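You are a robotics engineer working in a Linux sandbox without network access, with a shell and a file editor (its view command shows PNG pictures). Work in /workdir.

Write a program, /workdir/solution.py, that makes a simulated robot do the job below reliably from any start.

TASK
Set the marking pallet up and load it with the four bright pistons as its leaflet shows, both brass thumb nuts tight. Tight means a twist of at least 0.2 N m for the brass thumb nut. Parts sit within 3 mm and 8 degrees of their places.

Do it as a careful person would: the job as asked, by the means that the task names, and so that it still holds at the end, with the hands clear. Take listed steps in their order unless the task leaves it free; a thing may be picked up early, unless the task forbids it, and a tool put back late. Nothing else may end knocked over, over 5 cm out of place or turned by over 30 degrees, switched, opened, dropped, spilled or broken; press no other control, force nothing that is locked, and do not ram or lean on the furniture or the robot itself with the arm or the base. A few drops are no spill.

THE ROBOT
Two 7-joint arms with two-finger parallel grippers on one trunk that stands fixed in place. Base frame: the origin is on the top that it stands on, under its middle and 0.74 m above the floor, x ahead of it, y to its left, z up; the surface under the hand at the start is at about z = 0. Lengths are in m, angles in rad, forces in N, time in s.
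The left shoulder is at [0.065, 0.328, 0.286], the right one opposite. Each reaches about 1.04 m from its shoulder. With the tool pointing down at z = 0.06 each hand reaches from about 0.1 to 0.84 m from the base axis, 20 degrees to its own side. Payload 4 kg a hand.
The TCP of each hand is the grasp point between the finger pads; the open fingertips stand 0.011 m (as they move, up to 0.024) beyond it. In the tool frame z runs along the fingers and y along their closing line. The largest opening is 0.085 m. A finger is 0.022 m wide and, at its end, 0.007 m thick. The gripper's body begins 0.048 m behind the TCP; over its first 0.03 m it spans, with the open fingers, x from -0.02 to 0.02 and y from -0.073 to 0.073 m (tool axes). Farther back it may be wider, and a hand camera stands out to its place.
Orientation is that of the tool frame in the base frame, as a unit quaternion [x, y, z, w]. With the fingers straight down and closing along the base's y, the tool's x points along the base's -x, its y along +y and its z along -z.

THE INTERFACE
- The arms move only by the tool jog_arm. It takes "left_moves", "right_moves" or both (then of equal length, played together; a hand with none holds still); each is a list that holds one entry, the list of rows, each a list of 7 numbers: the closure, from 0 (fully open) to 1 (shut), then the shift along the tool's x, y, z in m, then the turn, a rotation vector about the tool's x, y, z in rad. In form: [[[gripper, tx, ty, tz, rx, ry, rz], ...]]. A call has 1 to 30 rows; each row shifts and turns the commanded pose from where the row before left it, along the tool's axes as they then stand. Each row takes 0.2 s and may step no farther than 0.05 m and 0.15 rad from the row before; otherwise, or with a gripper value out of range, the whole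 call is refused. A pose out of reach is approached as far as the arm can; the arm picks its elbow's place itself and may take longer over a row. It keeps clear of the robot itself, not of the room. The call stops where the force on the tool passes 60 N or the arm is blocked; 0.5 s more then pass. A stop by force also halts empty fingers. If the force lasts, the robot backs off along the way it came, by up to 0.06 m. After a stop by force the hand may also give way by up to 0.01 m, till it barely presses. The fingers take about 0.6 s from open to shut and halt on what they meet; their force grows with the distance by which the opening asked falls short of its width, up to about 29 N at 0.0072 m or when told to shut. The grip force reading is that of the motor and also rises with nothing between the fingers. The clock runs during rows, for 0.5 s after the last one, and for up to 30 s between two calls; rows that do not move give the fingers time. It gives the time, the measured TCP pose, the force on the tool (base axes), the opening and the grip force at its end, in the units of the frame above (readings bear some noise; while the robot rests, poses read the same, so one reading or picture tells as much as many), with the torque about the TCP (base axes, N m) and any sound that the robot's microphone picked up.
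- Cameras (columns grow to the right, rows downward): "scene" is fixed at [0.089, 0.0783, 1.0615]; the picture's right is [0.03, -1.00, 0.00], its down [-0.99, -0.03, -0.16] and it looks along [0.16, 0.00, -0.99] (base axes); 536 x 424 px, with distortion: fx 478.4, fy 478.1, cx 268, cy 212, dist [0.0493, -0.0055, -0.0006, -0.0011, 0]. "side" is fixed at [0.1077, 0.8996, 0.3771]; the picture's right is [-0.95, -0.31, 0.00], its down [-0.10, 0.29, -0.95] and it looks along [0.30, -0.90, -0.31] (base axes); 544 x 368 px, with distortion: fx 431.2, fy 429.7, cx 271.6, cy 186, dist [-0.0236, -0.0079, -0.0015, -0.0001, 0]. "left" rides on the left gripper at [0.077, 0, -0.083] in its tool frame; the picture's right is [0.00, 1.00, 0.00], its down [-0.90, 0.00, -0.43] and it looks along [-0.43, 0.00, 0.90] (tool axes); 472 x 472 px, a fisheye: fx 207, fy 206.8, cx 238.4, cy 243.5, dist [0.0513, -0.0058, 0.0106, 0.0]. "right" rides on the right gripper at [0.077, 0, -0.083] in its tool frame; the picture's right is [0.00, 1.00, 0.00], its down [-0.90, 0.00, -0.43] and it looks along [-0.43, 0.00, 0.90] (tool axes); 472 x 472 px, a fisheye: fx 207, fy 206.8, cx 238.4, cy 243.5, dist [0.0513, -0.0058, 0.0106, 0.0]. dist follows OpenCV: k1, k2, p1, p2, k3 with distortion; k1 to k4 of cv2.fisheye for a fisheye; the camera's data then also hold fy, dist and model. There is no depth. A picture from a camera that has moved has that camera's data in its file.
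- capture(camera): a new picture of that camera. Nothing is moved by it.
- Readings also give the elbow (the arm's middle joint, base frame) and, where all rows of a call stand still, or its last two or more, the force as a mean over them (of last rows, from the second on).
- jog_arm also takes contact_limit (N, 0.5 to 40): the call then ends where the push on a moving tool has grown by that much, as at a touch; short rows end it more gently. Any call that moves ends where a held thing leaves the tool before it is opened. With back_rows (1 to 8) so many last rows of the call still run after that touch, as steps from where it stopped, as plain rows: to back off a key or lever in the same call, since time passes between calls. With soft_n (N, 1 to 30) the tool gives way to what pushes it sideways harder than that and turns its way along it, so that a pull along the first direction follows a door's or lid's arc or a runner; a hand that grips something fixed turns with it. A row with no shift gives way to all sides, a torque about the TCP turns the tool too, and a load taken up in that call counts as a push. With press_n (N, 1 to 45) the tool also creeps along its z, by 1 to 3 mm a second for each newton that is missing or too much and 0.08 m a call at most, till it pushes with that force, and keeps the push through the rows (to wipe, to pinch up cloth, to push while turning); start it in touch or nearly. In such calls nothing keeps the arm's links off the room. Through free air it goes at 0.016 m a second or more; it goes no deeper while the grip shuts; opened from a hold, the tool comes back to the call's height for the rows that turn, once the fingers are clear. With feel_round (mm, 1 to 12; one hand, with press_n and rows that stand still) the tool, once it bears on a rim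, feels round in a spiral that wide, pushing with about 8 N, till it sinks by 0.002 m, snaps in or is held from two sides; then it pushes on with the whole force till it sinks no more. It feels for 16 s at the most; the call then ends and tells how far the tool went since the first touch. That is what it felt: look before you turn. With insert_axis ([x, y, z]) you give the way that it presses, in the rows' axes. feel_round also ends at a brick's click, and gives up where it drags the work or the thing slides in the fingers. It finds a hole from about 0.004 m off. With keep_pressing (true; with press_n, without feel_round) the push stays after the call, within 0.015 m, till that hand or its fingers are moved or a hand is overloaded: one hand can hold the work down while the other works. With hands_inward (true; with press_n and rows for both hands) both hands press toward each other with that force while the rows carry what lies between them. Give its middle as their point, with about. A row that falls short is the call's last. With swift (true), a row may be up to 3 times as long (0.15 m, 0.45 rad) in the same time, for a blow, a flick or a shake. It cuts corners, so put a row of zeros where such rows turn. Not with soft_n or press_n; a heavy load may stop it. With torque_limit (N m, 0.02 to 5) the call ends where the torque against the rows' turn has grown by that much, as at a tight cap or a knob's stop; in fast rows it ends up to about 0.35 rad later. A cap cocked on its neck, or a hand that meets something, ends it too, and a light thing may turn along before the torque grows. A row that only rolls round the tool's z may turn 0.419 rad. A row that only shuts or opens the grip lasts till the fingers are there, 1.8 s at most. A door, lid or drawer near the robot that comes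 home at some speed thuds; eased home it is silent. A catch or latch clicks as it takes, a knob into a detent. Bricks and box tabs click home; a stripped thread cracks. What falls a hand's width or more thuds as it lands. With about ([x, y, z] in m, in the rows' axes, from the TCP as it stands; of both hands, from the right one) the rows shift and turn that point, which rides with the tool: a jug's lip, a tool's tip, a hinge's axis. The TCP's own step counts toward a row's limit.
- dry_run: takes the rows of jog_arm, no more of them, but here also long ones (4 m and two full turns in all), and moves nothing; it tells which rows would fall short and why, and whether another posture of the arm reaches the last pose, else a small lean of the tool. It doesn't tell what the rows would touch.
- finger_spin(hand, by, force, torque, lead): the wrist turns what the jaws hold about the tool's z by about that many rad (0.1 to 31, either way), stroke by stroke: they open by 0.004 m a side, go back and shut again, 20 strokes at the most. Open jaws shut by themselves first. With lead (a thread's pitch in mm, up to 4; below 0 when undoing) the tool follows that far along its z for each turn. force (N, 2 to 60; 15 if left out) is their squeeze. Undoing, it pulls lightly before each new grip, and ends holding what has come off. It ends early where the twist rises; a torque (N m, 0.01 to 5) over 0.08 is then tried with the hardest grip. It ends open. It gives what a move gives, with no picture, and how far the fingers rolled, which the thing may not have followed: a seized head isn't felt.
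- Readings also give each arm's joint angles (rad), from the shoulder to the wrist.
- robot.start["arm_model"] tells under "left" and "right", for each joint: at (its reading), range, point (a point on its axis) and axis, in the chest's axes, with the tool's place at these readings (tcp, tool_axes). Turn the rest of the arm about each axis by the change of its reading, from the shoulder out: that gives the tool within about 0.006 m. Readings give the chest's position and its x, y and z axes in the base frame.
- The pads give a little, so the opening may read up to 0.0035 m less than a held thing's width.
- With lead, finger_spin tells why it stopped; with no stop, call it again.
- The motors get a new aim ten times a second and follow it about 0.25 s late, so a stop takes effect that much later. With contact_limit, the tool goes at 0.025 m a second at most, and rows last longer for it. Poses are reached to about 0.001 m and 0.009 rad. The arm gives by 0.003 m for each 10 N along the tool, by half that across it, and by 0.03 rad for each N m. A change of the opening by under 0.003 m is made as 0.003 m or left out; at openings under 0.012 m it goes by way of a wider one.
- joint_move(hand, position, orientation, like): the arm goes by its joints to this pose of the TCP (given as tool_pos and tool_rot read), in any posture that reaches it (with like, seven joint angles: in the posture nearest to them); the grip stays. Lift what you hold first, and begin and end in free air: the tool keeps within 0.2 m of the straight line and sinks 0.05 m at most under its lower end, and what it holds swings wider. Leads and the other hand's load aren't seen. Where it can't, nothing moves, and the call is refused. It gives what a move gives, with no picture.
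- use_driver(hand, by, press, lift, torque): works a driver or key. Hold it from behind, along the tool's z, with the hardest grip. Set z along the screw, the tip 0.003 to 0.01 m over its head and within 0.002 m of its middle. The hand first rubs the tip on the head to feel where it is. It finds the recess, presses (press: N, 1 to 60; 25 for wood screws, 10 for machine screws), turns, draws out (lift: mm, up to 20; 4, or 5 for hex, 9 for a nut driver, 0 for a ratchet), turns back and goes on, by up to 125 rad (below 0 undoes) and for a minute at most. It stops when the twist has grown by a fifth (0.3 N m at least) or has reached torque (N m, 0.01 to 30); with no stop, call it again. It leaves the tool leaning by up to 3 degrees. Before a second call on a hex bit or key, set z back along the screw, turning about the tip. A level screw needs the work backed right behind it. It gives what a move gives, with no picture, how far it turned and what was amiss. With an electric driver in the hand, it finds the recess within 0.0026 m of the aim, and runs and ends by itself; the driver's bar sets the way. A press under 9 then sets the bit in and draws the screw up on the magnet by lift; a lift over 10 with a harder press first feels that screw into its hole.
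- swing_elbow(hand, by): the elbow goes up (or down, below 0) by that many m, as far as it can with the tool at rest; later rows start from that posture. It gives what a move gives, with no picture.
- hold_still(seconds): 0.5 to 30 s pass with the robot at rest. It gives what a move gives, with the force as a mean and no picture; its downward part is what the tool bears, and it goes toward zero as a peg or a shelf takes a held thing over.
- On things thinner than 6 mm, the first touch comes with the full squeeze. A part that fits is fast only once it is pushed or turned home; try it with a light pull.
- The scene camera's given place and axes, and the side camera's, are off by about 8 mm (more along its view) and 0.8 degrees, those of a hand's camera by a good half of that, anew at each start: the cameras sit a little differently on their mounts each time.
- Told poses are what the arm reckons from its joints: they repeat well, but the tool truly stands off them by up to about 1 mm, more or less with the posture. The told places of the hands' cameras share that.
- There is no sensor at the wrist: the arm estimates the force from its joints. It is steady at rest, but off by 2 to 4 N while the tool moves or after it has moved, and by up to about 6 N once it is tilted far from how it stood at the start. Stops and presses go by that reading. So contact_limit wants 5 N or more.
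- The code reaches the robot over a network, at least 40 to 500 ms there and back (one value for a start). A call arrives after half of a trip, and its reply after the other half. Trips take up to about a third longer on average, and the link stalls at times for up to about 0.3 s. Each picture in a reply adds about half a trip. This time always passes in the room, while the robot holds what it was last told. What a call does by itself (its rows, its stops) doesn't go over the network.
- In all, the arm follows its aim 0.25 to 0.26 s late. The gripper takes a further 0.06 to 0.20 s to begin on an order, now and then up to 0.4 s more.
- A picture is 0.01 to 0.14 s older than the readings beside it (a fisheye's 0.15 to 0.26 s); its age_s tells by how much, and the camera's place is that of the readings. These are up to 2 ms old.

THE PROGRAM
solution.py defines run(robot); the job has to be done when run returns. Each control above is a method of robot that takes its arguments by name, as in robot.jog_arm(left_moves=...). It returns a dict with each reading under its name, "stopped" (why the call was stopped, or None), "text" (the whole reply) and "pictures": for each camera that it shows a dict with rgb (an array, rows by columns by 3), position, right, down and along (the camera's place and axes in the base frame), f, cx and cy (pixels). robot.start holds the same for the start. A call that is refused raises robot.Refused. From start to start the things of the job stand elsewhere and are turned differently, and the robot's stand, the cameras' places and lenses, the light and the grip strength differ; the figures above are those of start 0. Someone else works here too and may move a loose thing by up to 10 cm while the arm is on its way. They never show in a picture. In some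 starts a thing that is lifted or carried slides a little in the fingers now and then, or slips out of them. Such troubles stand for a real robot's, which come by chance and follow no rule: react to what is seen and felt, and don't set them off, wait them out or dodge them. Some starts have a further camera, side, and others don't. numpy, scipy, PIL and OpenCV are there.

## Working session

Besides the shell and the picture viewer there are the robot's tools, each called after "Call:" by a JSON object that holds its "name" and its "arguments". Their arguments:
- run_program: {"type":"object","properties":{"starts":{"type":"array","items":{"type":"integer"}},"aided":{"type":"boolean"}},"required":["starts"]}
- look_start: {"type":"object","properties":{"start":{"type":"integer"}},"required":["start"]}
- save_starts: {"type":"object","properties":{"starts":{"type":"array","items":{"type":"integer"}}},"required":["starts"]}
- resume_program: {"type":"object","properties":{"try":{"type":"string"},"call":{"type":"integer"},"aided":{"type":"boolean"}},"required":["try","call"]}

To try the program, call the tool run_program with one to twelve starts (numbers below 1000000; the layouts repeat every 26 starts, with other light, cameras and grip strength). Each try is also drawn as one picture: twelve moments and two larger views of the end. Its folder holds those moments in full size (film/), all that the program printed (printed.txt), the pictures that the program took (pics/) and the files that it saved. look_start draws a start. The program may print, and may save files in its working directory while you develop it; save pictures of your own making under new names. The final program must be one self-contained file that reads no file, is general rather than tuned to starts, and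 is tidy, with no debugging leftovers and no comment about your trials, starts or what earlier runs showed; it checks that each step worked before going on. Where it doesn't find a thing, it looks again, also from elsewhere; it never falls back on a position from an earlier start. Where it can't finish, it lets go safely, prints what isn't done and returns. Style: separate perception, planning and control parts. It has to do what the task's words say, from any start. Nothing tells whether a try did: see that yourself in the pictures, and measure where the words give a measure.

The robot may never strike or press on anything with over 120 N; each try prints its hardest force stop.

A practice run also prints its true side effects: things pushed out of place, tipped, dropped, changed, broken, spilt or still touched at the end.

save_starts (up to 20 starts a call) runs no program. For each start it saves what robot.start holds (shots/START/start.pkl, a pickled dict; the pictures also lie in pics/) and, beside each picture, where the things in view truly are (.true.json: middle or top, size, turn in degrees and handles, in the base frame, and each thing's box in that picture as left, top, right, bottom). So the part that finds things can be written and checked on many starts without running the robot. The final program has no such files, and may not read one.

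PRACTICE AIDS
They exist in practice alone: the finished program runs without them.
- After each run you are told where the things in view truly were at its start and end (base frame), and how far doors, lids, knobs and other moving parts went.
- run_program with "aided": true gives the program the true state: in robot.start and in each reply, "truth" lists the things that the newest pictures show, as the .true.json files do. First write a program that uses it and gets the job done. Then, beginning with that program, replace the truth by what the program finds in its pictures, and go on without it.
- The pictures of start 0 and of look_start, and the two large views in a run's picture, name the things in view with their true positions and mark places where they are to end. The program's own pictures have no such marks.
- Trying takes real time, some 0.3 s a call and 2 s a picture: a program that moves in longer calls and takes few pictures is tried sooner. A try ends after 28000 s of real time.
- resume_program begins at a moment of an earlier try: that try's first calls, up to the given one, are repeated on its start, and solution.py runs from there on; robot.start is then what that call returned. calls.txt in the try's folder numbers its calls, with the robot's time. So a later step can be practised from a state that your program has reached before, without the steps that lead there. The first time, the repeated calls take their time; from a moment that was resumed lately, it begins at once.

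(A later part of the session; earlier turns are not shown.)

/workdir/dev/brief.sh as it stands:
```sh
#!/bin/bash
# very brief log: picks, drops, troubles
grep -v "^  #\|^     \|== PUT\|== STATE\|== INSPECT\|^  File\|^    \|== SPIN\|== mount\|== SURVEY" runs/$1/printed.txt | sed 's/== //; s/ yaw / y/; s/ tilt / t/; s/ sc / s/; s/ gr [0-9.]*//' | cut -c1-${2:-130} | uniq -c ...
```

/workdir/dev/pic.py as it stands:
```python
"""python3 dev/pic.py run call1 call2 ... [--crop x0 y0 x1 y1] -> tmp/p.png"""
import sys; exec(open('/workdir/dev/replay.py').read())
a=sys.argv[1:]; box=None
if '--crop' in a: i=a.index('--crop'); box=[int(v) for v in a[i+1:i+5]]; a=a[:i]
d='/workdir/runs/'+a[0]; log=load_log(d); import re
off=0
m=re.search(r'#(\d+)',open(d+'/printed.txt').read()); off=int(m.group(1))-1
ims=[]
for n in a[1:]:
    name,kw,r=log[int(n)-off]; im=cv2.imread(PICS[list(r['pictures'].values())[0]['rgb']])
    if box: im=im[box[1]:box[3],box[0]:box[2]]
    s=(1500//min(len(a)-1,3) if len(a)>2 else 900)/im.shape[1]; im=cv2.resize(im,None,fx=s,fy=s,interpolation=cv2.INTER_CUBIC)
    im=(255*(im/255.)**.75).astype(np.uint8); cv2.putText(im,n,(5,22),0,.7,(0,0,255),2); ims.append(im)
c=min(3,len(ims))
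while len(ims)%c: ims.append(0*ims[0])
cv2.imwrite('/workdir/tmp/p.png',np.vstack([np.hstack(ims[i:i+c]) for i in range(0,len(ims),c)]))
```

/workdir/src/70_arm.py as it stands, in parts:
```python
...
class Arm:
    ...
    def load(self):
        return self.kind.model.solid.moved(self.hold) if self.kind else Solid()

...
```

```bash
cd /workdir; for s in 34 36 37 38; do echo "=== $s"; dev/brief.sh 028_start$s 125 | head -75; done
```

```text
=== 34
PICK blue spigot (325.8 563.2 20.9) y-0.3 t0.4 s0.93 L left cost 0.5 pitch 0 grip 0 goal 1.4s
DROP blue spigot (330.6 549.3 123.6) y0.2 t1.6
the blue spigot slipped out of the fingers
PICK blue spigot (224.0 707.2 13.3) y83.0 t32.5 s0.91 L left cost 1.5 pitch 8 grip 0 goal 0.4s
PICK blue spigot (329.8 549.3 30.3) y-2.2 t0.3 s0.87 L left cost 0.5 pitch 0 grip 0 goal 0.1s
PICK red spigot (81.6 559.8 10.9) y-111.8 t11.5 s0.93 L left cost 1.3 pitch 8 grip 0 goal 2.1s
the red spigot slipped out of the fingers
PICK red spigot (361.6 724.5 11.0) y-75.7 t12.0 s0.91 L left cost 0.8 pitch 0 grip 0 goal 0.2s
DROP red spigot (356.2 724.4 124.2) y-72.0 t9.5
the red spigot slipped out of the fingers
PICK red spigot (74.0 548.8 11.4) y-99.4 t27.9 s0.87 L left cost 3.8 pitch 40 grip 0 goal 1.3s
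found no way to bring the red spigot to its place
PICK red spigot (265.5 -162.2 47.4) y-169.9 t24.6 s0.66 L left cost 1.2 pitch 8 grip 0 goal 0.2s
the red spigot is not where it was seen
PICK red spigot (253.6 -163.6 11.3) y46.4 t19.8 s0.79 L left cost 8.9 pitch 22 grip 1 goal 5.9s
the red spigot is not where it was seen
PICK red spigot (279.3 -135.7 46.8) y-4.9 t4.3 s0.65 L left cost 0.9 pitch 0 grip 0 goal 0.2s
the red spigot is not where it was seen
PICK red spigot (233.5 -155.0 48.0) y44.1 t8.6 s0.65 L left cost 1.4 pitch 0 grip 0 goal 0.3s
the red spigot is not where it was seen
PICK red spigot (259.4 -168.1 49.1) y107.2 t32.0 s0.60 L left cost 2.6 pitch 0 grip 0 goal 1.3s
the red spigot is not where it was seen
found no way to bring the red spigot to its place
PICK red spigot (293.0 -143.3 44.5) y-43.8 t24.5 s0.67 L left cost 2.1 pitch 8 grip 0 goal 0.7s
the red spigot is not where it was seen
PICK red spigot (271.3 -133.6 45.1) y-15.1 t27.5 s0.69 L left cost 5.1 pitch 15 grip 0 goal 0.4s
the red spigot is not where it was seen
found no way to bring the red spigot to its place
PICK red spigot (266.7 -167.0 31.7) y148.4 t28.8 s0.65 L left cost 1.9 pitch 0 grip 0 goal 0.5s
the red spigot is not where it was seen
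PICK red spigot (268.7 -171.2 48.3) y-165.6 t29.8 s0.55 L left cost 2.7 pitch 0 grip 0 goal 1.3s
the red spigot is not where it was seen
PICK red spigot (237.9 -158.2 48.4) y136.4 t30.6 s0.76 L left cost 5.9 pitch 8 grip 1 goal 2.1s
the red spigot is not where it was seen
found no way to bring the red spigot to its place
GIVE UP red spigot
Not done: 4 x index pin, 2 x wide piston, 2 x narrow piston, 1 x key, 2 x spacer sleeve, 1 x mask plate, 2 x thumb nut
real 1526 s cpu 338 s calls 1118
=== 36
PICK blue spigot (123.6 665.9 10.1) y-60.5 t1.7 s0.93 L left cost 0.9 pitch 0 grip 0 goal 1.8s
DROP blue spigot (130.0 660.7 108.9) y-59.0 t4.3
the blue spigot slipped out of the fingers
PICK blue spigot (126.4 653.9 11.1) y-49.8 t11.0 s0.92 L left cost 0.9 pitch 0 grip 0 goal 0.2s
PICK blue spigot (140.5 422.2 10.1) y64.9 t1.4 s0.83 L left cost 3.0 pitch 22 grip 0 goal 1.6s
the blue spigot is not where it was seen
PICK blue spigot (156.1 485.1 10.9) y67.4 t10.2 s0.86 L left cost 1.8 pitch 15 grip 0 goal 1.2s
PICK red spigot (325.2 659.4 20.0) y-0.3 t0.0 s0.96 S left cost 0.5 pitch 0 grip 0 goal 1.5s
DROP red spigot (330.9 604.2 102.0) y-5.2 t11.2
the red spigot slipped out of the fingers
PICK red spigot (345.4 730.1 11.1) y-92.4 t11.7 s0.92 L left cost 0.8 pitch 0 grip 0 goal 0.2s
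PICK red spigot (332.2 576.6 32.5) y-7.7 t13.3 s0.82 L left cost 0.9 pitch 0 grip 0 goal 0.2s
PICK index pin (545.6 639.7 16.0) y0.1 t0.0 s1.07 S left cost 0.6 pitch 0 grip 0 goal 1.4s
DROP index pin (542.0 639.8 123.5) y-1.6 t5.5
the index pin slipped out of the fingers
PICK index pin (588.6 605.0 16.0) y1.0 t0.0 s1.02 S left cost 1.3 pitch 8 grip 0 goal 2.2s
PICK index pin (614.5 713.4 16.0) y1.0 t0.0 s1.08 S left cost 0.9 pitch 0 grip 0 goal 2.1s
DROP index pin (598.4 680.6 120.4) y0.8 t0.7
the index pin slipped out of the fingers
PICK index pin (502.5 719.1 20.0) y2.0 t0.0 s0.96 S left cost 0.7 pitch 0 grip 0 goal 1.3s
PICK index pin (598.1 680.6 16.0) y0.4 t0.0 s1.10 S left cost 1.2 pitch 8 grip 0 goal 2.9s
PICK index pin (554.6 638.0 6.8) y81.3 t90.0 s1.00 S left cost 10.3 pitch 90 grip 0 STAGE90 31.8s
PICK index pin (510.2 212.2 7.5) y-179.9 t92.2 s0.84 L left cost 6.8 pitch 50 grip 0 goal 0.7s
PICK index pin (509.5 220.1 16.1) y-0.4 t0.4 s0.89 S left cost 1.0 pitch 8 grip 0 goal 1.1s
PICK wide piston (205.3 29.2 -0.0) y-16.1 t0.0 s0.93 S bore 2.3 left cost 0.6 pitch 8 grip 0 goal 0.7s
DROP wide piston (205.7 32.3 93.2) y-21.2 t4.1
the wide piston slipped out of the fingers
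PICK wide piston (149.7 183.4 -0.0) y1.0 t0.0 s1.09 S bore 3.0 left cost 1.4 pitch 15 grip 0 goal 1.2s
      2 found no way to bring the wide piston to its place
PICK wide piston (196.5 -112.1 0.0) y-56.5 t0.0 s0.55 S bore 1.1 left cost 1.0 pitch 8 grip 0 goal 0.9s
PICK wide piston (-53.4 261.6 -0.0) y10.4 t0.0 s0.57 S bore 0.2 left cost 3.5 pitch 22 grip 0 goal 3.8s
the wide piston is not where it was seen
GIVE UP wide piston
PICK narrow piston (271.8 136.1 -0.0) y80.4 t0.0 s1.11 S bore 5.6 left cost 0.7 pitch 8 grip 0 goal 1.0s
DROP narrow piston (285.3 167.9 99.9) y74.3 t5.4
the narrow piston slipped out of the fingers
PICK narrow piston (252.0 150.5 21.7) y149.9 t90.0 s0.99 S bore 0.0 left cost 6.3 pitch 50 grip 0 STAGE0 5.7s
PICK narrow piston (217.5 297.9 -0.0) y84.7 t0.0 s1.05 S bore 3.3 left cost 1.4 pitch 22 grip 0 goal 1.3s
PICK narrow piston (299.5 121.0 0.2) y-111.9 t0.1 s0.88 S bore 2.6 left cost 0.4 pitch 8 grip 0 goal 0.2s
PICK key (460.7 543.5 20.0) y88.5 t0.0 s0.75 S left cost 1.0 pitch 0 grip 0 goal 0.7s
DROP key (447.4 521.6 109.9) y92.3 t1.0
the key slipped out of the fingers
PICK key (448.7 521.6 20.0) y92.2 t0.0 s0.87 S left cost 1.0 pitch 0 grip 0 goal 0.3s
PICK spacer sleeve (438.5 669.1 20.0) y0.5 t0.0 s1.06 S left cost 0.2 pitch 0 grip 0 goal 0.4s
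DROP spacer sleeve (434.3 643.2 107.7) y-5.9 t5.6
the spacer sleeve slipped out of the fingers
PICK spacer sleeve (438.3 621.1 20.0) y-0.4 t0.0 s1.06 S left cost 0.1 pitch 0 grip 0 goal 0.2s
PICK spacer sleeve (461.4 688.9 28.8) y6.7 t90.0 s1.04 S left cost 15.1 pitch 90 grip 1 STAGE90 32.4s
PICK spacer sleeve (149.7 737.3 49.2) y44.7 t80.0 s0.76 L left cost 3.2 pitch 40 grip 0 goal 0.6s
what was taken for a spacer sleeve does not look like one from near
PICK spacer sleeve (74.4 -26.4 -0.0) y-0.0 t0.0 s0.63 S left cost 1.9 pitch 8 grip 0 goal 0.8s
the spacer sleeve is not where it was seen
PICK spacer sleeve (63.9 -43.0 -0.0) y0.1 t0.0 s0.66 S left cost 1.5 pitch 8 grip 0 goal 1.2s
the spacer sleeve is not where it was seen
     11 found no way to bring the spacer sleeve to its place
GIVE UP spacer sleeve
Not done: 1 x mask plate, 2 x thumb nut
real 3164 s cpu 1070 s calls 1767
=== 37
PICK blue spigot (324.5 462.3 20.0) y-0.2 t0.0 s0.85 S left cost 0.5 pitch 0 grip 0 goal 1.5s
DROP blue spigot (335.2 451.7 117.6) y-5.2 t8.1
the blue spigot slipped out of the fingers
PICK blue spigot (102.2 501.3 10.1) y-130.1 t2.1 s0.81 L left cost 2.0 pitch 15 grip 0 goal 2.2s
     15 found no way to bring the blue spigot to its place
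GIVE UP blue spigot
Not done: 2 x red spigot, 4 x index pin, 2 x wide piston, 2 x narrow piston, 1 x key, 2 x spacer sleeve, 1 x mask plate, 2 x 
real 1049 s cpu 609 s calls 191
=== 38
PICK blue spigot (275.8 512.2 20.6) y-0.6 t2.0 s0.90 L left cost 0.6 pitch 0 grip 0 goal 1.5s
DROP blue spigot (280.4 480.2 135.3) y-5.3 t4.8
the blue spigot slipped out of the fingers
PICK blue spigot (109.7 499.7 10.0) y-138.5 t0.0 s0.91 S left cost 2.3 pitch 22 grip 0 goal 2.3s
PICK blue spigot (267.6 463.9 31.4) y12.8 t36.5 s0.86 L right cost 3.7 pitch 8 grip 0 goal 9.3s
PICK red spigot (319.5 663.2 11.3) y8.9 t29.9 s0.85 L left cost 2.2 pitch 0 grip 0 goal 3.5s
DROP red spigot (319.6 618.3 130.6) y8.5 t30.7
the red spigot slipped out of the fingers
PICK red spigot (312.1 594.9 31.3) y4.5 t28.6 s0.86 L left cost 1.5 pitch 15 grip 0 goal 0.5s
PICK red spigot (137.3 274.9 11.0) y-2.0 t12.0 s0.82 L left cost 4.0 pitch 30 grip 0 goal 3.4s
PICK index pin (446.1 341.3 16.0) y-0.5 t0.0 s1.05 S left cost 0.5 pitch 0 grip 0 goal 0.7s
DROP index pin (412.3 325.9 117.9) y0.9 t7.3
the index pin slipped out of the fingers
PICK index pin (144.5 615.7 16.0) y1.2 t0.0 s1.04 S left cost 1.0 pitch 0 grip 0 goal 2.2s
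PICK index pin (57.0 654.6 16.0) y0.9 t0.0 s1.02 S left cost 1.5 pitch 8 grip 0 goal 2.7s
DROP index pin (72.1 643.2 138.8) y-5.9 t2.6
the index pin slipped out of the fingers
PICK index pin (443.0 312.4 6.8) y90.5 t90.0 s0.98 S left cost 10.4 pitch 90 grip 0 STAGE90 38.8s
the index pin is not where it was seen
PICK index pin (268.6 665.5 20.0) y-0.5 t0.0 s0.95 S left cost 0.8 pitch 0 grip 0 goal 1.3s
PICK index pin (86.5 641.2 6.8) y-93.0 t88.2 s0.83 L left cost 11.0 pitch 90 grip 0 STAGE90 33.5s
PICK index pin (303.6 -88.0 7.7) y135.6 t93.4 s0.86 L left cost 6.8 pitch 50 grip 0 goal 0.8s
the index pin slipped out of the fingers
PICK index pin (255.4 -151.8 6.8) y122.1 t90.0 s0.80 S left cost 7.5 pitch 40 grip 0 goal 0.4s
PICK index pin (460.5 242.2 6.8) y38.3 t90.0 s0.79 S left cost 10.7 pitch 90 grip 0 STAGE90 33.9s
PICK index pin (449.8 -97.8 7.4) y-179.8 t91.8 s0.85 L left cost 6.7 pitch 30 grip 0 goal 0.8s
PICK wide piston (221.5 25.9 -0.0) y20.0 t0.0 s1.02 S bore 6.5 left cost 0.6 pitch 8 grip 0 goal 0.7s
DROP wide piston (217.7 24.7 111.4) y19.4 t1.8
the wide piston slipped out of the fingers
PICK wide piston (145.5 154.1 0.0) y26.0 t0.0 s0.97 S bore 0.7 left cost 0.8 pitch 15 grip 0 goal 1.1s
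PICK wide piston (218.0 32.2 0.0) y25.1 t0.0 s1.05 S bore 1.8 left cost 0.8 pitch 15 grip 0 goal 0.8s
PICK narrow piston (136.2 57.5 -0.0) y-7.9 t0.0 s1.08 S bore 4.5 left cost 1.2 pitch 8 grip 0 goal 2.6s
DROP narrow piston (161.5 90.2 94.3) y-6.2 t2.6
the narrow piston slipped out of the fingers
PICK narrow piston (237.1 130.3 -0.0) y4.9 t0.0 s1.09 S bore 7.7 left cost 0.4 pitch 8 grip 0 goal 0.3s
PICK narrow piston (161.7 90.3 0.0) y-6.5 t0.0 s1.05 S bore 1.2 left cost 0.8 pitch 15 grip 0 goal 0.9s
the narrow piston slipped out of the fingers
PICK narrow piston (185.0 78.2 0.0) y-13.1 t0.0 s1.09 S bore 2.3 left cost 0.7 pitch 15 grip 0 goal 0.8s
the narrow piston slipped out of the fingers
      3 found no narrow piston
GIVE UP narrow piston
PICK key (410.2 492.5 20.0) y90.1 t0.0 s0.93 S left cost 2.2 pitch 15 grip 0 goal 1.8s
DROP key (392.6 453.0 95.4) y91.6 t1.3
the key slipped out of the fingers
PICK key (405.1 426.5 12.1) y-21.3 t89.1 s0.89 L left cost 7.1 pitch 60 grip 0 goal 0.4s
the key is not where it was seen
     13 found no way to bring the key to its place
GIVE UP key
PICK spacer sleeve (388.4 619.8 20.0) y-0.4 t0.0 s1.14 S left cost 0.4 pitch 8 grip 0 goal 0.5s
DROP spacer sleeve (376.0 589.0 91.9) y-3.3 t2.8
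the spacer sleeve slipped out of the fingers
PICK spacer sleeve (388.3 571.4 20.0) y1.4 t0.0 s1.10 S left cost 0.3 pitch 8 grip 0 goal 0.3s
PICK spacer sleeve (369.6 587.0 28.8) y-67.4 t90.0 s1.07 S left cost 9.0 pitch 72 grip 0 goal 5.0s
PICK mask plate (407.3 70.7 0.0) y90.0 t0.0 s1.07 S left cost 0.8 pitch 0 grip 0 goal 0.8s
DROP mask plate (385.7 115.9 107.5) y99.7 t5.3
the mask plate slipped out of the fingers
PICK mask plate (386.0 115.1 10.4) y99.3 t5.5 s0.82 L left cost 0.5 pitch 0 grip 0 goal 0.1s
PICK thumb nut (436.4 563.7 20.0) y-0.3 t0.0 s0.96 S left cost 0.7 pitch 0 grip 0 goal 1.2s
DROP thumb nut (417.3 529.0 87.0) y-3.3 t2.9
the thumb nut slipped out of the fingers
PICK thumb nut (416.3 526.9 21.1) y150.6 t8.4 s0.88 L left cost 0.5 pitch 8 grip 0 goal 0.8s
TWIST -0.040
TWIST 0.410
PICK thumb nut (436.3 619.8 20.0) y-0.4 t0.0 s0.89 S left cost 0.9 pitch 0 grip 0 goal 0.8s
DROP thumb nut (431.0 603.0 99.2) y1.8 t1.1
the thumb nut slipped out of the fingers
PICK thumb nut (431.1 603.3 20.0) y0.0 t0.0 s0.90 S left cost 0.8 pitch 0 grip 0 goal 0.6s
TWIST 0.530
The pallet is set up and loaded; both nuts are tight.
real 3394 s cpu 1021 s calls 1712
```

```bash
cd /workdir && grep -n -A22 "== DROP red" runs/028_start34/printed.txt | cut -c1-190; python3 - <<'EOF'
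import pickle,glob
f=sorted(glob.glob('/workdir/runs/028_start34/state_*.pkl'))[0]; st=pickle.load(open(f,'rb')); print(st['scene']['bench_end'], st['scene']['kit'][:3,3])
EOF
```

```text
198:== DROP red spigot (356.2 724.4 124.2) yaw -72.0 tilt 9.5
199-  #114 l jog_a  [350.8 721.5 166.8] e[ 0.2  0.  -0.5] F[-0.8  1.6 -0.1] op 18.9 t 342 heard: thud
200-  #115 l jog_a  [350.7 721.4 167.6] e[ 0.1 -0.1  0.3] F[-0.8  1.  -0.5] op 0.0 t 343 heard: thud
201-the red spigot slipped out of the fingers
202-== STATE 115 red spigot
203-  #116 l joint  [350.8 643.7 137.1] e F[-0.1  1.7 -0.3] op 0.0 t 345 
204-  #117 l jog_a  [350.9 644.  137. ] e[ 0.2 -0.4  0. ] F[-0.1  1.5 -0.4] op 85.1 t 347 
205-  #118 capture
206-  #119 l joint  [334.3 580.1 186.6] e F[0.2 2.7 0.4] op 85.1 t 354 
207-  #120 l jog_a  [334.4 580.  186.6] e[ 0.   0.1 -0.4] F[0.1 2.7 0.3] op 85.1 t 355 
208-  #121 capture
209-  #122 l joint  [415.  465.1 186.6] e F[-0.5  1.2 -0.8] op 85.1 t 363 
210-  #123 l jog_a  [415.  465.2 186.6] e[-0.6 -0.4 -0.4] F[-0.5  1.5 -0.9] op 85.1 t 364 
211-  #124 capture
212-  #125 l joint  [143.  669.8 161. ] e F[ 1.3  1.3 -0.6] op 85.1 t 371 
213-  #126 l jog_a  [143.1 669.8 160.9] e[ 0.3 -0.2  0.2] F[ 1.4  1.3 -0.7] op 85.1 t 372 
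214-  #127 capture
215-  #128 l joint  [573.6 661.4 187.3] e F[-0.7  1.2 -0.7] op 85.1 t 380 
216-  #129 l jog_a  [573.5 661.4 187.5] e[ 0.2 -0.1  0.5] F[-0.6  1.  -0.7] op 85.1 t 381 
217-  #130 capture
218-  #131 l joint  [472.7 471.1 217.4] e F[ 1.3  0.4 -0.6] op 85.1 t 386 
219-  #132 l joint  [277.  348.5 187.3] e F[ 0.9  0.9 -0.9] op 85.1 t 391 
220-  #133 l jog_a  [277.1 348.5 187.2] e[0.4 0.  0.2] F[ 1.  1. -1.] op 85.1 t 392 
0.7550000000000016 [0.36362883 0.59887235 0.02      ]
```

```bash
cd /workdir && grep -n -A400 "== DROP wide" runs/028_start36/printed.txt | grep -v " joint \| jog_a  \|capture$\|pallet sup" | cut -c1-170 | head -90
```

```text
566:== DROP wide piston (205.7 32.3 93.2) yaw -21.2 tilt 4.1
569-the wide piston slipped out of the fingers
570-== STATE 351 wide piston
577-     + wide piston (344.6 -265.0 -0.0) yaw 0.5 tilt 0.0 sc 0.73 gr 1.67 S bore 0.0
578-     update 6.0 s
582-     - wide piston (344.6 -265.0 -0.0) yaw 0.5 tilt 0.0 sc 0.73 gr 1.67 S bore 0.0
583-     focus wide piston (344.6 -265.0 -0.0) yaw 0.5 tilt 0.0 sc 0.73 gr 1.67 S bore 0.0 d [0. 0. 0.] r [0. 0. 0.]
584-     update 5.5 s
589-     update 3.4 s
593-     + wide piston (196.4 -112.7 0.0) yaw 0.9 tilt 0.0 sc 0.62 gr 1.34 S bore -0.5
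594-     update 5.8 s
598-     focus wide piston (196.7 -112.4 0.0) yaw 0.2 tilt 0.0 sc 0.91 gr 0.80 S bore -0.6 d [0.3 0.3 0. ] r [ 0.   0.  -0.7]
599-== PICK wide piston (149.7 183.4 -0.0) yaw 1.0 tilt 0.0 sc 1.09 gr 1.07 S bore 3.0 left cost 1.4 pitch 15 grip 0 goal 1.2s
603-     focus wide piston (149.7 183.6 -0.0) yaw -1.3 tilt 0.0 sc 1.11 gr 0.81 S bore 6.0 d [0.  0.1 0. ] r [-0.   0.  -2.3]
605-  #375 l jog_a {'contact_limit': 9} [149.4 180.2  49.6] e[-0.3 -0.1  0.3] F[-1.   0.8  2.6] op 78.4 t 899 
607-     focus wide piston (149.7 183.6 -0.0) yaw -1.2 tilt 0.0 sc 0.95 gr 0.53 S bore 6.7 d [0. 0. 0.] r [-0.   0.   0.1]
610-== PUT (416.5 312.9 24.0) yaw 87.1 tilt 0.0 cost 0.5
614-     held sup 0.81 n 269 shift [-0.4  0.1 -0.3] rot [ 0.3 -0.  -0.1]
617-  #383 l jog_a {'contact_limit': 12} [419.8 312.6  98.1] e[-0.4 -0.5 -0.2] F[-0.4  0.8  2.6] op 52.0 t 912 
619-     held sup 0.82 n 270 shift [ 0.  -0.1  0.1] rot [-0.2 -0.1  0. ]
622-  #386 l jog_a {'contact_limit': 8} [419.6 312.6  73.3] e[-0.4 -0.4  2. ] F[1.3 1.7 4.6] op 52.0 t 916 stopped in row 8: TOUCH
626-     seated wide piston (416.3 312.9 23.9) yaw 87.1 tilt 0.6 sc 0.75 gr 0.87 S bore 0.0 vs release d [-0.1  0.1 -0.1] r [ 0.3  0.5 -0. ] vs goal d [-0.1  0.1 -0.1] r 
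629-== STATE 390 wide piston
634-     focus wide piston (196.6 -112.3 0.0) yaw -0.3 tilt 0.0 sc 0.75 gr 0.94 S bore -0.7 d [-0.1  0.1 -0. ] r [ 0.  -0.  -0.5]
638-     focus wide piston (196.8 -112.4 0.0) yaw 0.7 tilt 0.0 sc 0.87 gr 0.95 S bore -1.6 d [ 0.2 -0.1  0. ] r [ 0. -0.  1.]
642-     focus wide piston (196.7 -112.4 0.0) yaw 1.2 tilt 0.0 sc 0.79 gr 0.95 S bore -2.3 d [-0.  0.  0.] r [ 0.  -0.   0.5]
646-     - wide piston (196.7 -112.4 0.0) yaw 1.2 tilt 0.0 sc 0.79 gr 0.95 S bore -2.3
647-     focus wide piston (196.7 -112.4 0.0) yaw 1.2 tilt 0.0 sc 0.79 gr 0.95 S bore -2.3 d [0. 0. 0.] r [0. 0. 0.]
648-     update 13.2 s
649-== STATE 403 wide piston
671-     update 4.9 s
691-     update 3.0 s
695-     + wide piston (196.7 -112.3 0.0) yaw 2.7 tilt 0.0 sc 0.57 gr 1.60 S bore -2.5
696-     + wide piston (336.1 -247.8 -0.0) yaw 44.0 tilt 0.0 sc 0.69 gr 2.07 S bore 0.5
697-     update 6.3 s
704-     update 3.2 s
708-     + wide piston (-63.9 312.7 52.2) yaw 3.6 tilt 143.7 sc 0.55 gr 2.09 L bore 0.0
709-     + wide piston (358.9 -289.2 25.7) yaw -52.2 tilt 90.0 sc 0.51 gr 2.14 S bore 0.0
710-     update 10.1 s
714-     + wide piston (416.6 -265.2 31.3) yaw -86.6 tilt 97.2 sc 0.61 gr 1.42 L bore 0.0
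715-     + wide piston (319.3 -269.5 24.4) yaw -101.6 tilt 72.7 sc 0.53 gr 1.51 L bore 0.0
716-     update 10.4 s
720-     - wide piston (-63.9 312.7 52.2) yaw 3.6 tilt 143.7 sc 0.55 gr 2.09 L bore 0.0
721-     update 4.2 s
725-     - wide piston (336.1 -247.8 -0.0) yaw 44.0 tilt 0.0 sc 0.65 gr 2.07 S bore 0.5
726-     - narrow piston (328.8 -282.6 0.0) yaw 0.6 tilt 0.0 sc 0.54 gr 1.04 S bore 0.0
727-     focus wide piston (336.1 -247.8 -0.0) yaw 44.0 tilt 0.0 sc 0.65 gr 2.07 S bore 0.5 d [0. 0. 0.] r [0. 0. 0.]
728-     update 5.9 s
729-== STATE 464 wide piston
740-     update 3.1 s
755-     + wide piston (267.6 749.8 25.7) yaw 120.3 tilt 90.0 sc 0.52 gr 2.37 S bore 0.0
756-     + wide piston (256.8 760.0 25.7) yaw -90.8 tilt 90.0 sc 0.52 gr 2.43 S bore 0.0
757-     update 6.1 s
761-     update 5.2 s
793-     + wide piston (263.9 -303.8 25.7) yaw 90.2 tilt 90.0 sc 0.59 gr 1.76 S bore 0.0
794-     + wide piston (320.9 -309.6 20.8) yaw 164.9 tilt 54.2 sc 0.53 gr 1.84 L bore 0.0
795-     update 7.6 s
802-     update 3.4 s
806-     - wide piston (416.6 -265.2 31.3) yaw -86.6 tilt 97.2 sc 0.61 gr 1.42 L bore 0.0
807-     - wide piston (319.3 -269.5 24.4) yaw -101.6 tilt 72.7 sc 0.53 gr 1.51 L bore 0.0
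808-     - wide piston (267.6 749.8 25.7) yaw 120.3 tilt 90.0 sc 0.52 gr 2.37 S bore 0.0
809-     - wide piston (256.8 760.0 25.7) yaw -90.8 tilt 90.0 sc 0.52 gr 2.43 S bore 0.0
810-     - wide piston (263.9 -303.8 25.7) yaw 90.2 tilt 90.0 sc 0.59 gr 1.76 S bore 0.0
811-     - wide piston (320.9 -309.6 20.8) yaw 164.9 tilt 54.2 sc 0.53 gr 1.84 L bore 0.0
812-     focus wide piston (196.6 -112.5 0.0) yaw 4.0 tilt 0.0 sc 0.87 gr 0.93 S bore -2.2 d [-0.  -0.1 -0. ] r [-0.   0.   1.4]
816-     - wide piston (196.6 -112.5 0.0) yaw 4.0 tilt 0.0 sc 0.87 gr 0.93 S bore -2.2
817-     focus wide piston (196.6 -112.5 0.0) yaw 4.0 tilt 0.0 sc 0.87 gr 0.93 S bore -2.2 d [ 0.  0. -0.] r [0. 0. 0.]
818-     update 3.8 s
819-== STATE 534 wide piston
841-     update 5.0 s
861-     update 3.3 s
865-     + wide piston (334.8 -251.2 -0.0) yaw 36.5 tilt 0.0 sc 0.71 gr 2.05 S bore 0.4
866-     update 8.1 s
870-     update 4.7 s
877-     + wide piston (-48.3 270.0 0.0) yaw 5.6 tilt 0.0 sc 0.54 gr 1.92 S bore 0.0
878-     update 11.9 s
882-     + wide piston (196.8 -112.3 0.0) yaw 1.3 tilt 0.0 sc 0.81 gr 1.37 S bore -3.1
883-     - wide piston (334.8 -251.2 -0.0) yaw 36.5 tilt 0.0 sc 0.65 gr 2.05 S bore 0.4
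884-     - wide piston (-48.3 270.0 0.0) yaw 5.6 tilt 0.0 sc 0.54 gr 1.92 S bore 0.0
885-     update 12.0 s
889-     focus wide piston (196.6 -112.4 0.0) yaw 2.0 tilt 0.0 sc 0.63 gr 0.93 S bore -2.5 d [-0.1 -0.1  0. ] r [ 0.  -0.   0.7]
890-     update 4.2 s
894-     focus wide piston (196.7 -112.4 0.0) yaw 1.8 tilt 0.0 sc 0.89 gr 0.95 S bore -2.9 d [ 0.1  0.1 -0. ] r [ 0.  -0.  -0.2]
898-     focus wide piston (196.7 -112.4 0.0) yaw 1.4 tilt 0.0 sc 0.76 gr 0.95 S bore -2.7 d [-0. -0.  0.] r [ 0.  -0.  -0.5]
902-     - wide piston (196.7 -112.4 0.0) yaw 1.4 tilt 0.0 sc 0.76 gr 0.95 S bore -2.7
903-     focus wide piston (196.7 -112.4 0.0) yaw 1.4 tilt 0.0 sc 0.76 gr 0.95 S bore -2.7 d [0. 0. 0.] r [0. 0. 0.]
904-     update 10.5 s
905-== STATE 601 wide piston
927-     update 3.6 s
954-     + wide piston (196.5 -112.5 -0.0) yaw 0.6 tilt 0.0 sc 0.52 gr 1.46 S bore -2.8
```

```bash
cd /workdir && grep -n -A45 "== PICK wide piston (196.5" runs/028_start36/printed.txt | cut -c1-200 | grep -v "capture$"; python3 dev/pic.py 028_start36 354 364 
```

```text
1344:== PICK wide piston (196.5 -112.1 0.0) yaw -56.5 tilt 0.0 sc 0.55 gr 1.29 S bore 1.1 left cost 1.0 pitch 8 grip 0 goal 0.9s
1345-  #955 l joint  [ 186.3 -118.4  118.7] e F[ 1.  -0.5  1.7] op 85.2 t 2884 
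1346-  #956 l jog_a  [ 186.8 -118.3  119.2] e[-0.1  0.2  0.2] F[ 0.9 -0.8  1.6] op 72.4 t 2886 
1348-     focus wide piston (196.4 -112.7 0.0) yaw -59.6 tilt 0.0 sc 0.83 gr 0.81 S bore -0.7 d [ 0.5 -0.4  0. ] r [-0.  -0.  -3.1]
1349-  #958 l jog_a  [ 186.5 -119.2  119.5] e[-0.3 -0.1  0.5] F[ 0.6 -0.7  1.8] op 72.4 t 2888 
1350-  #959 l jog_a {'contact_limit': 9} [ 194.8 -113.9   49.2] e[-0.1 -0.2 -0.5] F[-0.2  0.5  2.5] op 72.4 t 2892 
1352-     focus wide piston (196.6 -112.6 0.0) yaw -60.9 tilt 0.0 sc 0.56 gr 0.52 S bore -1.7 d [0.  0.2 0. ] r [-0.  -0.  -1.3]
1353-  #961 l jog_a  [ 194.7 -113.7   49.3] e[-0.2 -0.  -0.4] F[-1.   1.3  1.9] op 51.6 t 2896 
1354-  #962 l jog_a  [ 195.7 -113.9  169.7] e[ 0.8 -0.2  0. ] F[-1.1  0.7 -0.7] op 51.6 t 2898 
1355-== PUT (340.7 396.9 24.0) yaw 87.1 tilt 0.0 cost 0.6
1356-  #963 l joint  [390.1 142.9 171.9] e F[-0.7 -0.8 -0.9] op 51.6 t 2901 
1357-  #964 l joint  [342.8 397.3 169.2] e F[ 0.4 -0.8  1.1] op 51.6 t 2904 
1358-  #965 l jog_a  [343.  397.1 169.2] e[ 0.1  0.1 -0. ] F[ 0.4 -0.8  1.1] op 51.6 t 2905 
1360-     held sup 0.70 n 265 shift [ 0.4  0.  -0.7] rot [ 0.4 -0.4 -0. ]
1361-     pallet sup 0.91 n 233 d [ 0.1 -0.5  0. ] r [-0.1 -0.1 -0. ]
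1362-  #967 l jog_a  [342.8 397.3 168.8] e[ 0.5  0.3 -0.4] F[ 0.3 -1.2  0.8] op 51.6 t 2906 
1363-  #968 l jog_a {'contact_limit': 12} [341.5 396.3  98.3] e[-0.8 -0.7  0.7] F[1.2 1.6 1.8] op 51.6 t 2910 
1365-     held sup 0.71 n 265 shift [ 0.4 -0.1  0. ] rot [-0.   0.2  0. ]
1366-     pallet sup 0.88 n 179 d [-0.  -0.1  0.3] r [-0.2 -0.2  0. ]
1367-  #970 l jog_a  [341.7 396.   93. ] e[-0.2 -0.9  0.4] F[0.5 0.6 3. ] op 51.6 t 2911 
1368-  #971 l jog_a {'contact_limit': 8} [342.  396.4  91. ] e[ 0.1 -0.5 20.4] F[0.9 1.2 4.7] op 51.6 t 2912 stopped in row 4: TOUCH
1369-  #972 l jog_a {'press_n': 10, 'feel_round': 3.0} [341.5 393.8  90.9] e[-0.4 -3.1 -0.1] F[1.8 0.5 7.6] op 51.6 t 2930 went: [-0.0007, -0.0025, -0.0003]
1370-  #973 l jog_a {'contact_limit': 8} [339.9 393.4  90.4] e[-1.6 -0.4 19.8] F[2.2 0.1 1.5] op 51.6 t 2931 stopped in row 3: TOUCH
1371-  #974 l jog_a {'press_n': 10, 'feel_round': 3.0} [340.6 391.2  88.5] e[-0.9 -2.6 -1.9] F[2.4 2.1 7.9] op 51.6 t 2948 went: [0.0009, -0.0023, -0.0001]
1372-  #975 l jog_a {'contact_limit': 8} [339.  390.5  88. ] e[-1.6 -0.7 17.4] F[-0.2  1.8 -0.3] op 51.2 t 2949 stopped in row 3: TOUCH
1373-  #976 l jog_a  [338.9 391.3 169.8] e[-1.7  0.1  0.6] F[-0.2 -1.3 -1.5] op 51.2 t 2951 
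1374-== PUT (340.6 396.9 24.0) yaw 87.1 tilt 0.0 cost 0.1
1375-  #977 l joint  [342.5 397.2 168.9] e F[-3.2 -2.  -0.7] op 51.2 t 2952 
1376-  #978 l jog_a  [342.3 397.1 169.1] e[0.4 0.2 0.5] F[-3.3 -2.  -0.7] op 51.2 t 2953 
1378-     held sup 0.34 n 261 shift [-0.9 -0.4  0.4] rot [-0.3 -2.6 -0.2]
1379-     pallet sup 0.92 n 233 d [-0.1 -0.1  0.1] r [-0.  -0.1 -0. ]
1380-  #980 l jog_a  [342.3 397.1 169.1] e[0.4 0.2 0.5] F[-3.3 -2.  -0.8] op 51.2 t 2955 
1381-  #981 l jog_a {'contact_limit': 12} [341.1 396.4  97.7] e[-0.8 -0.5  0.1] F[1.1 2.  2.1] op 51.2 t 2959 
1383-     held sup 0.34 n 260 shift [-0.5 -0.4 -0.2] rot [ 0.1 -2.5  0.1]
1384-     pallet sup 0.89 n 179 d [-0.1 -0.   0.1] r [-0.2 -0.1  0. ]
1385-  #983 l jog_a  [340.9 396.2  92.4] e[-0.9 -0.7 -0.2] F[1.6 1.9 2.9] op 51.2 t 2960 
1386-  #984 l jog_a {'contact_limit': 8} [341.3 396.2  85.8] e[-0.5 -0.7 15.2] F[0.2 1.8 4. ] op 51.2 t 2962 stopped in row 5: TOUCH
1387-  #985 l jog_a {'press_n': 10, 'feel_round': 3.0} [343.5 394.4  85.7] e[ 1.7 -2.5 -0.1] F[1.3 2.4 6.6] op 51.2 t 2979 went: [0.0022, -0.002, -0.0001]
1388-  #986 l jog_a {'contact_limit': 8} [343.3 393.6  85.8] e[-0.2 -0.8 15.2] F[0.8 1.  2.2] op 51.2 t 2980 stopped in row 3: TOUCH
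1389-  #987 l jog_a {'press_n': 10, 'feel_round': 3.0} [338.9 393.8  85.7] e[-4.6 -0.6 -0.1] F[ 1.8 -2.1  9.9] op 51.2 t 2998 went: [-0.0034, 0.0, 0.0]
```

View /workdir/runs/028_start36/film.png

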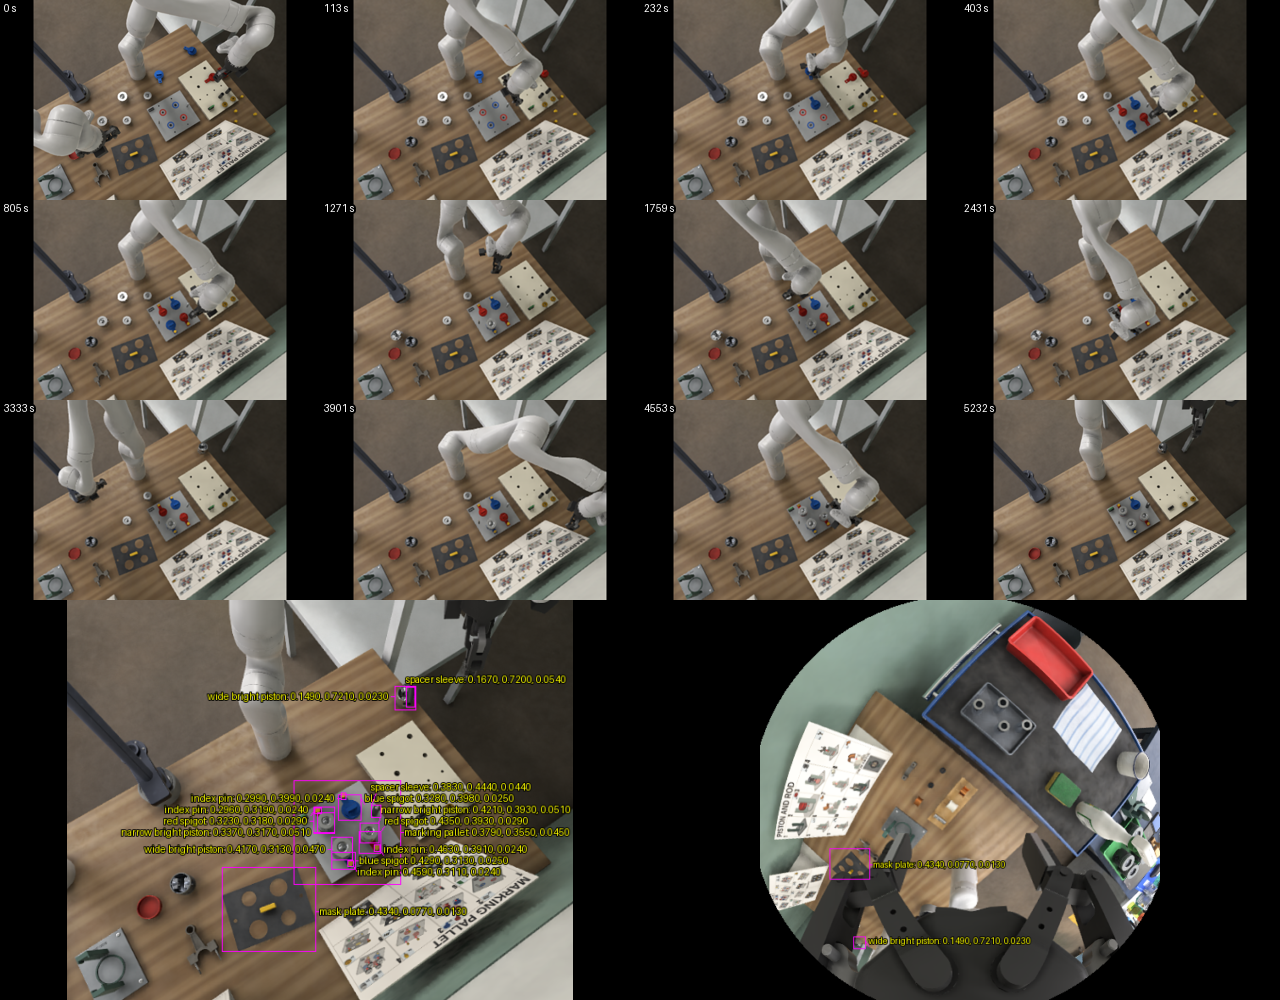

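```bash
cd /workdir && grep -n "capture" runs/028_start36/printed.txt | awk -F'[ #:]+' '$2>=365 && $2<=405 {printf "%s ", $2}'; python3 dev/pic.py 028_start36 370 393 396 399 957 960 --crop 90 30 390 330
```

```text
367 370 373 376 381 384 389 394 397 400 403 Traceback (most recent call last):
  File "/workdir/dev/pic.py", line 10, in <module>
    name,kw,r=log[int(n)-off]; im=cv2.imread(PICS[list(r['pictures'].values())[0]['rgb']])
                                                  ~~~~~~~~~~~~~~~~~~~~~~~~~~~~^^^
IndexError: list index out of range
```

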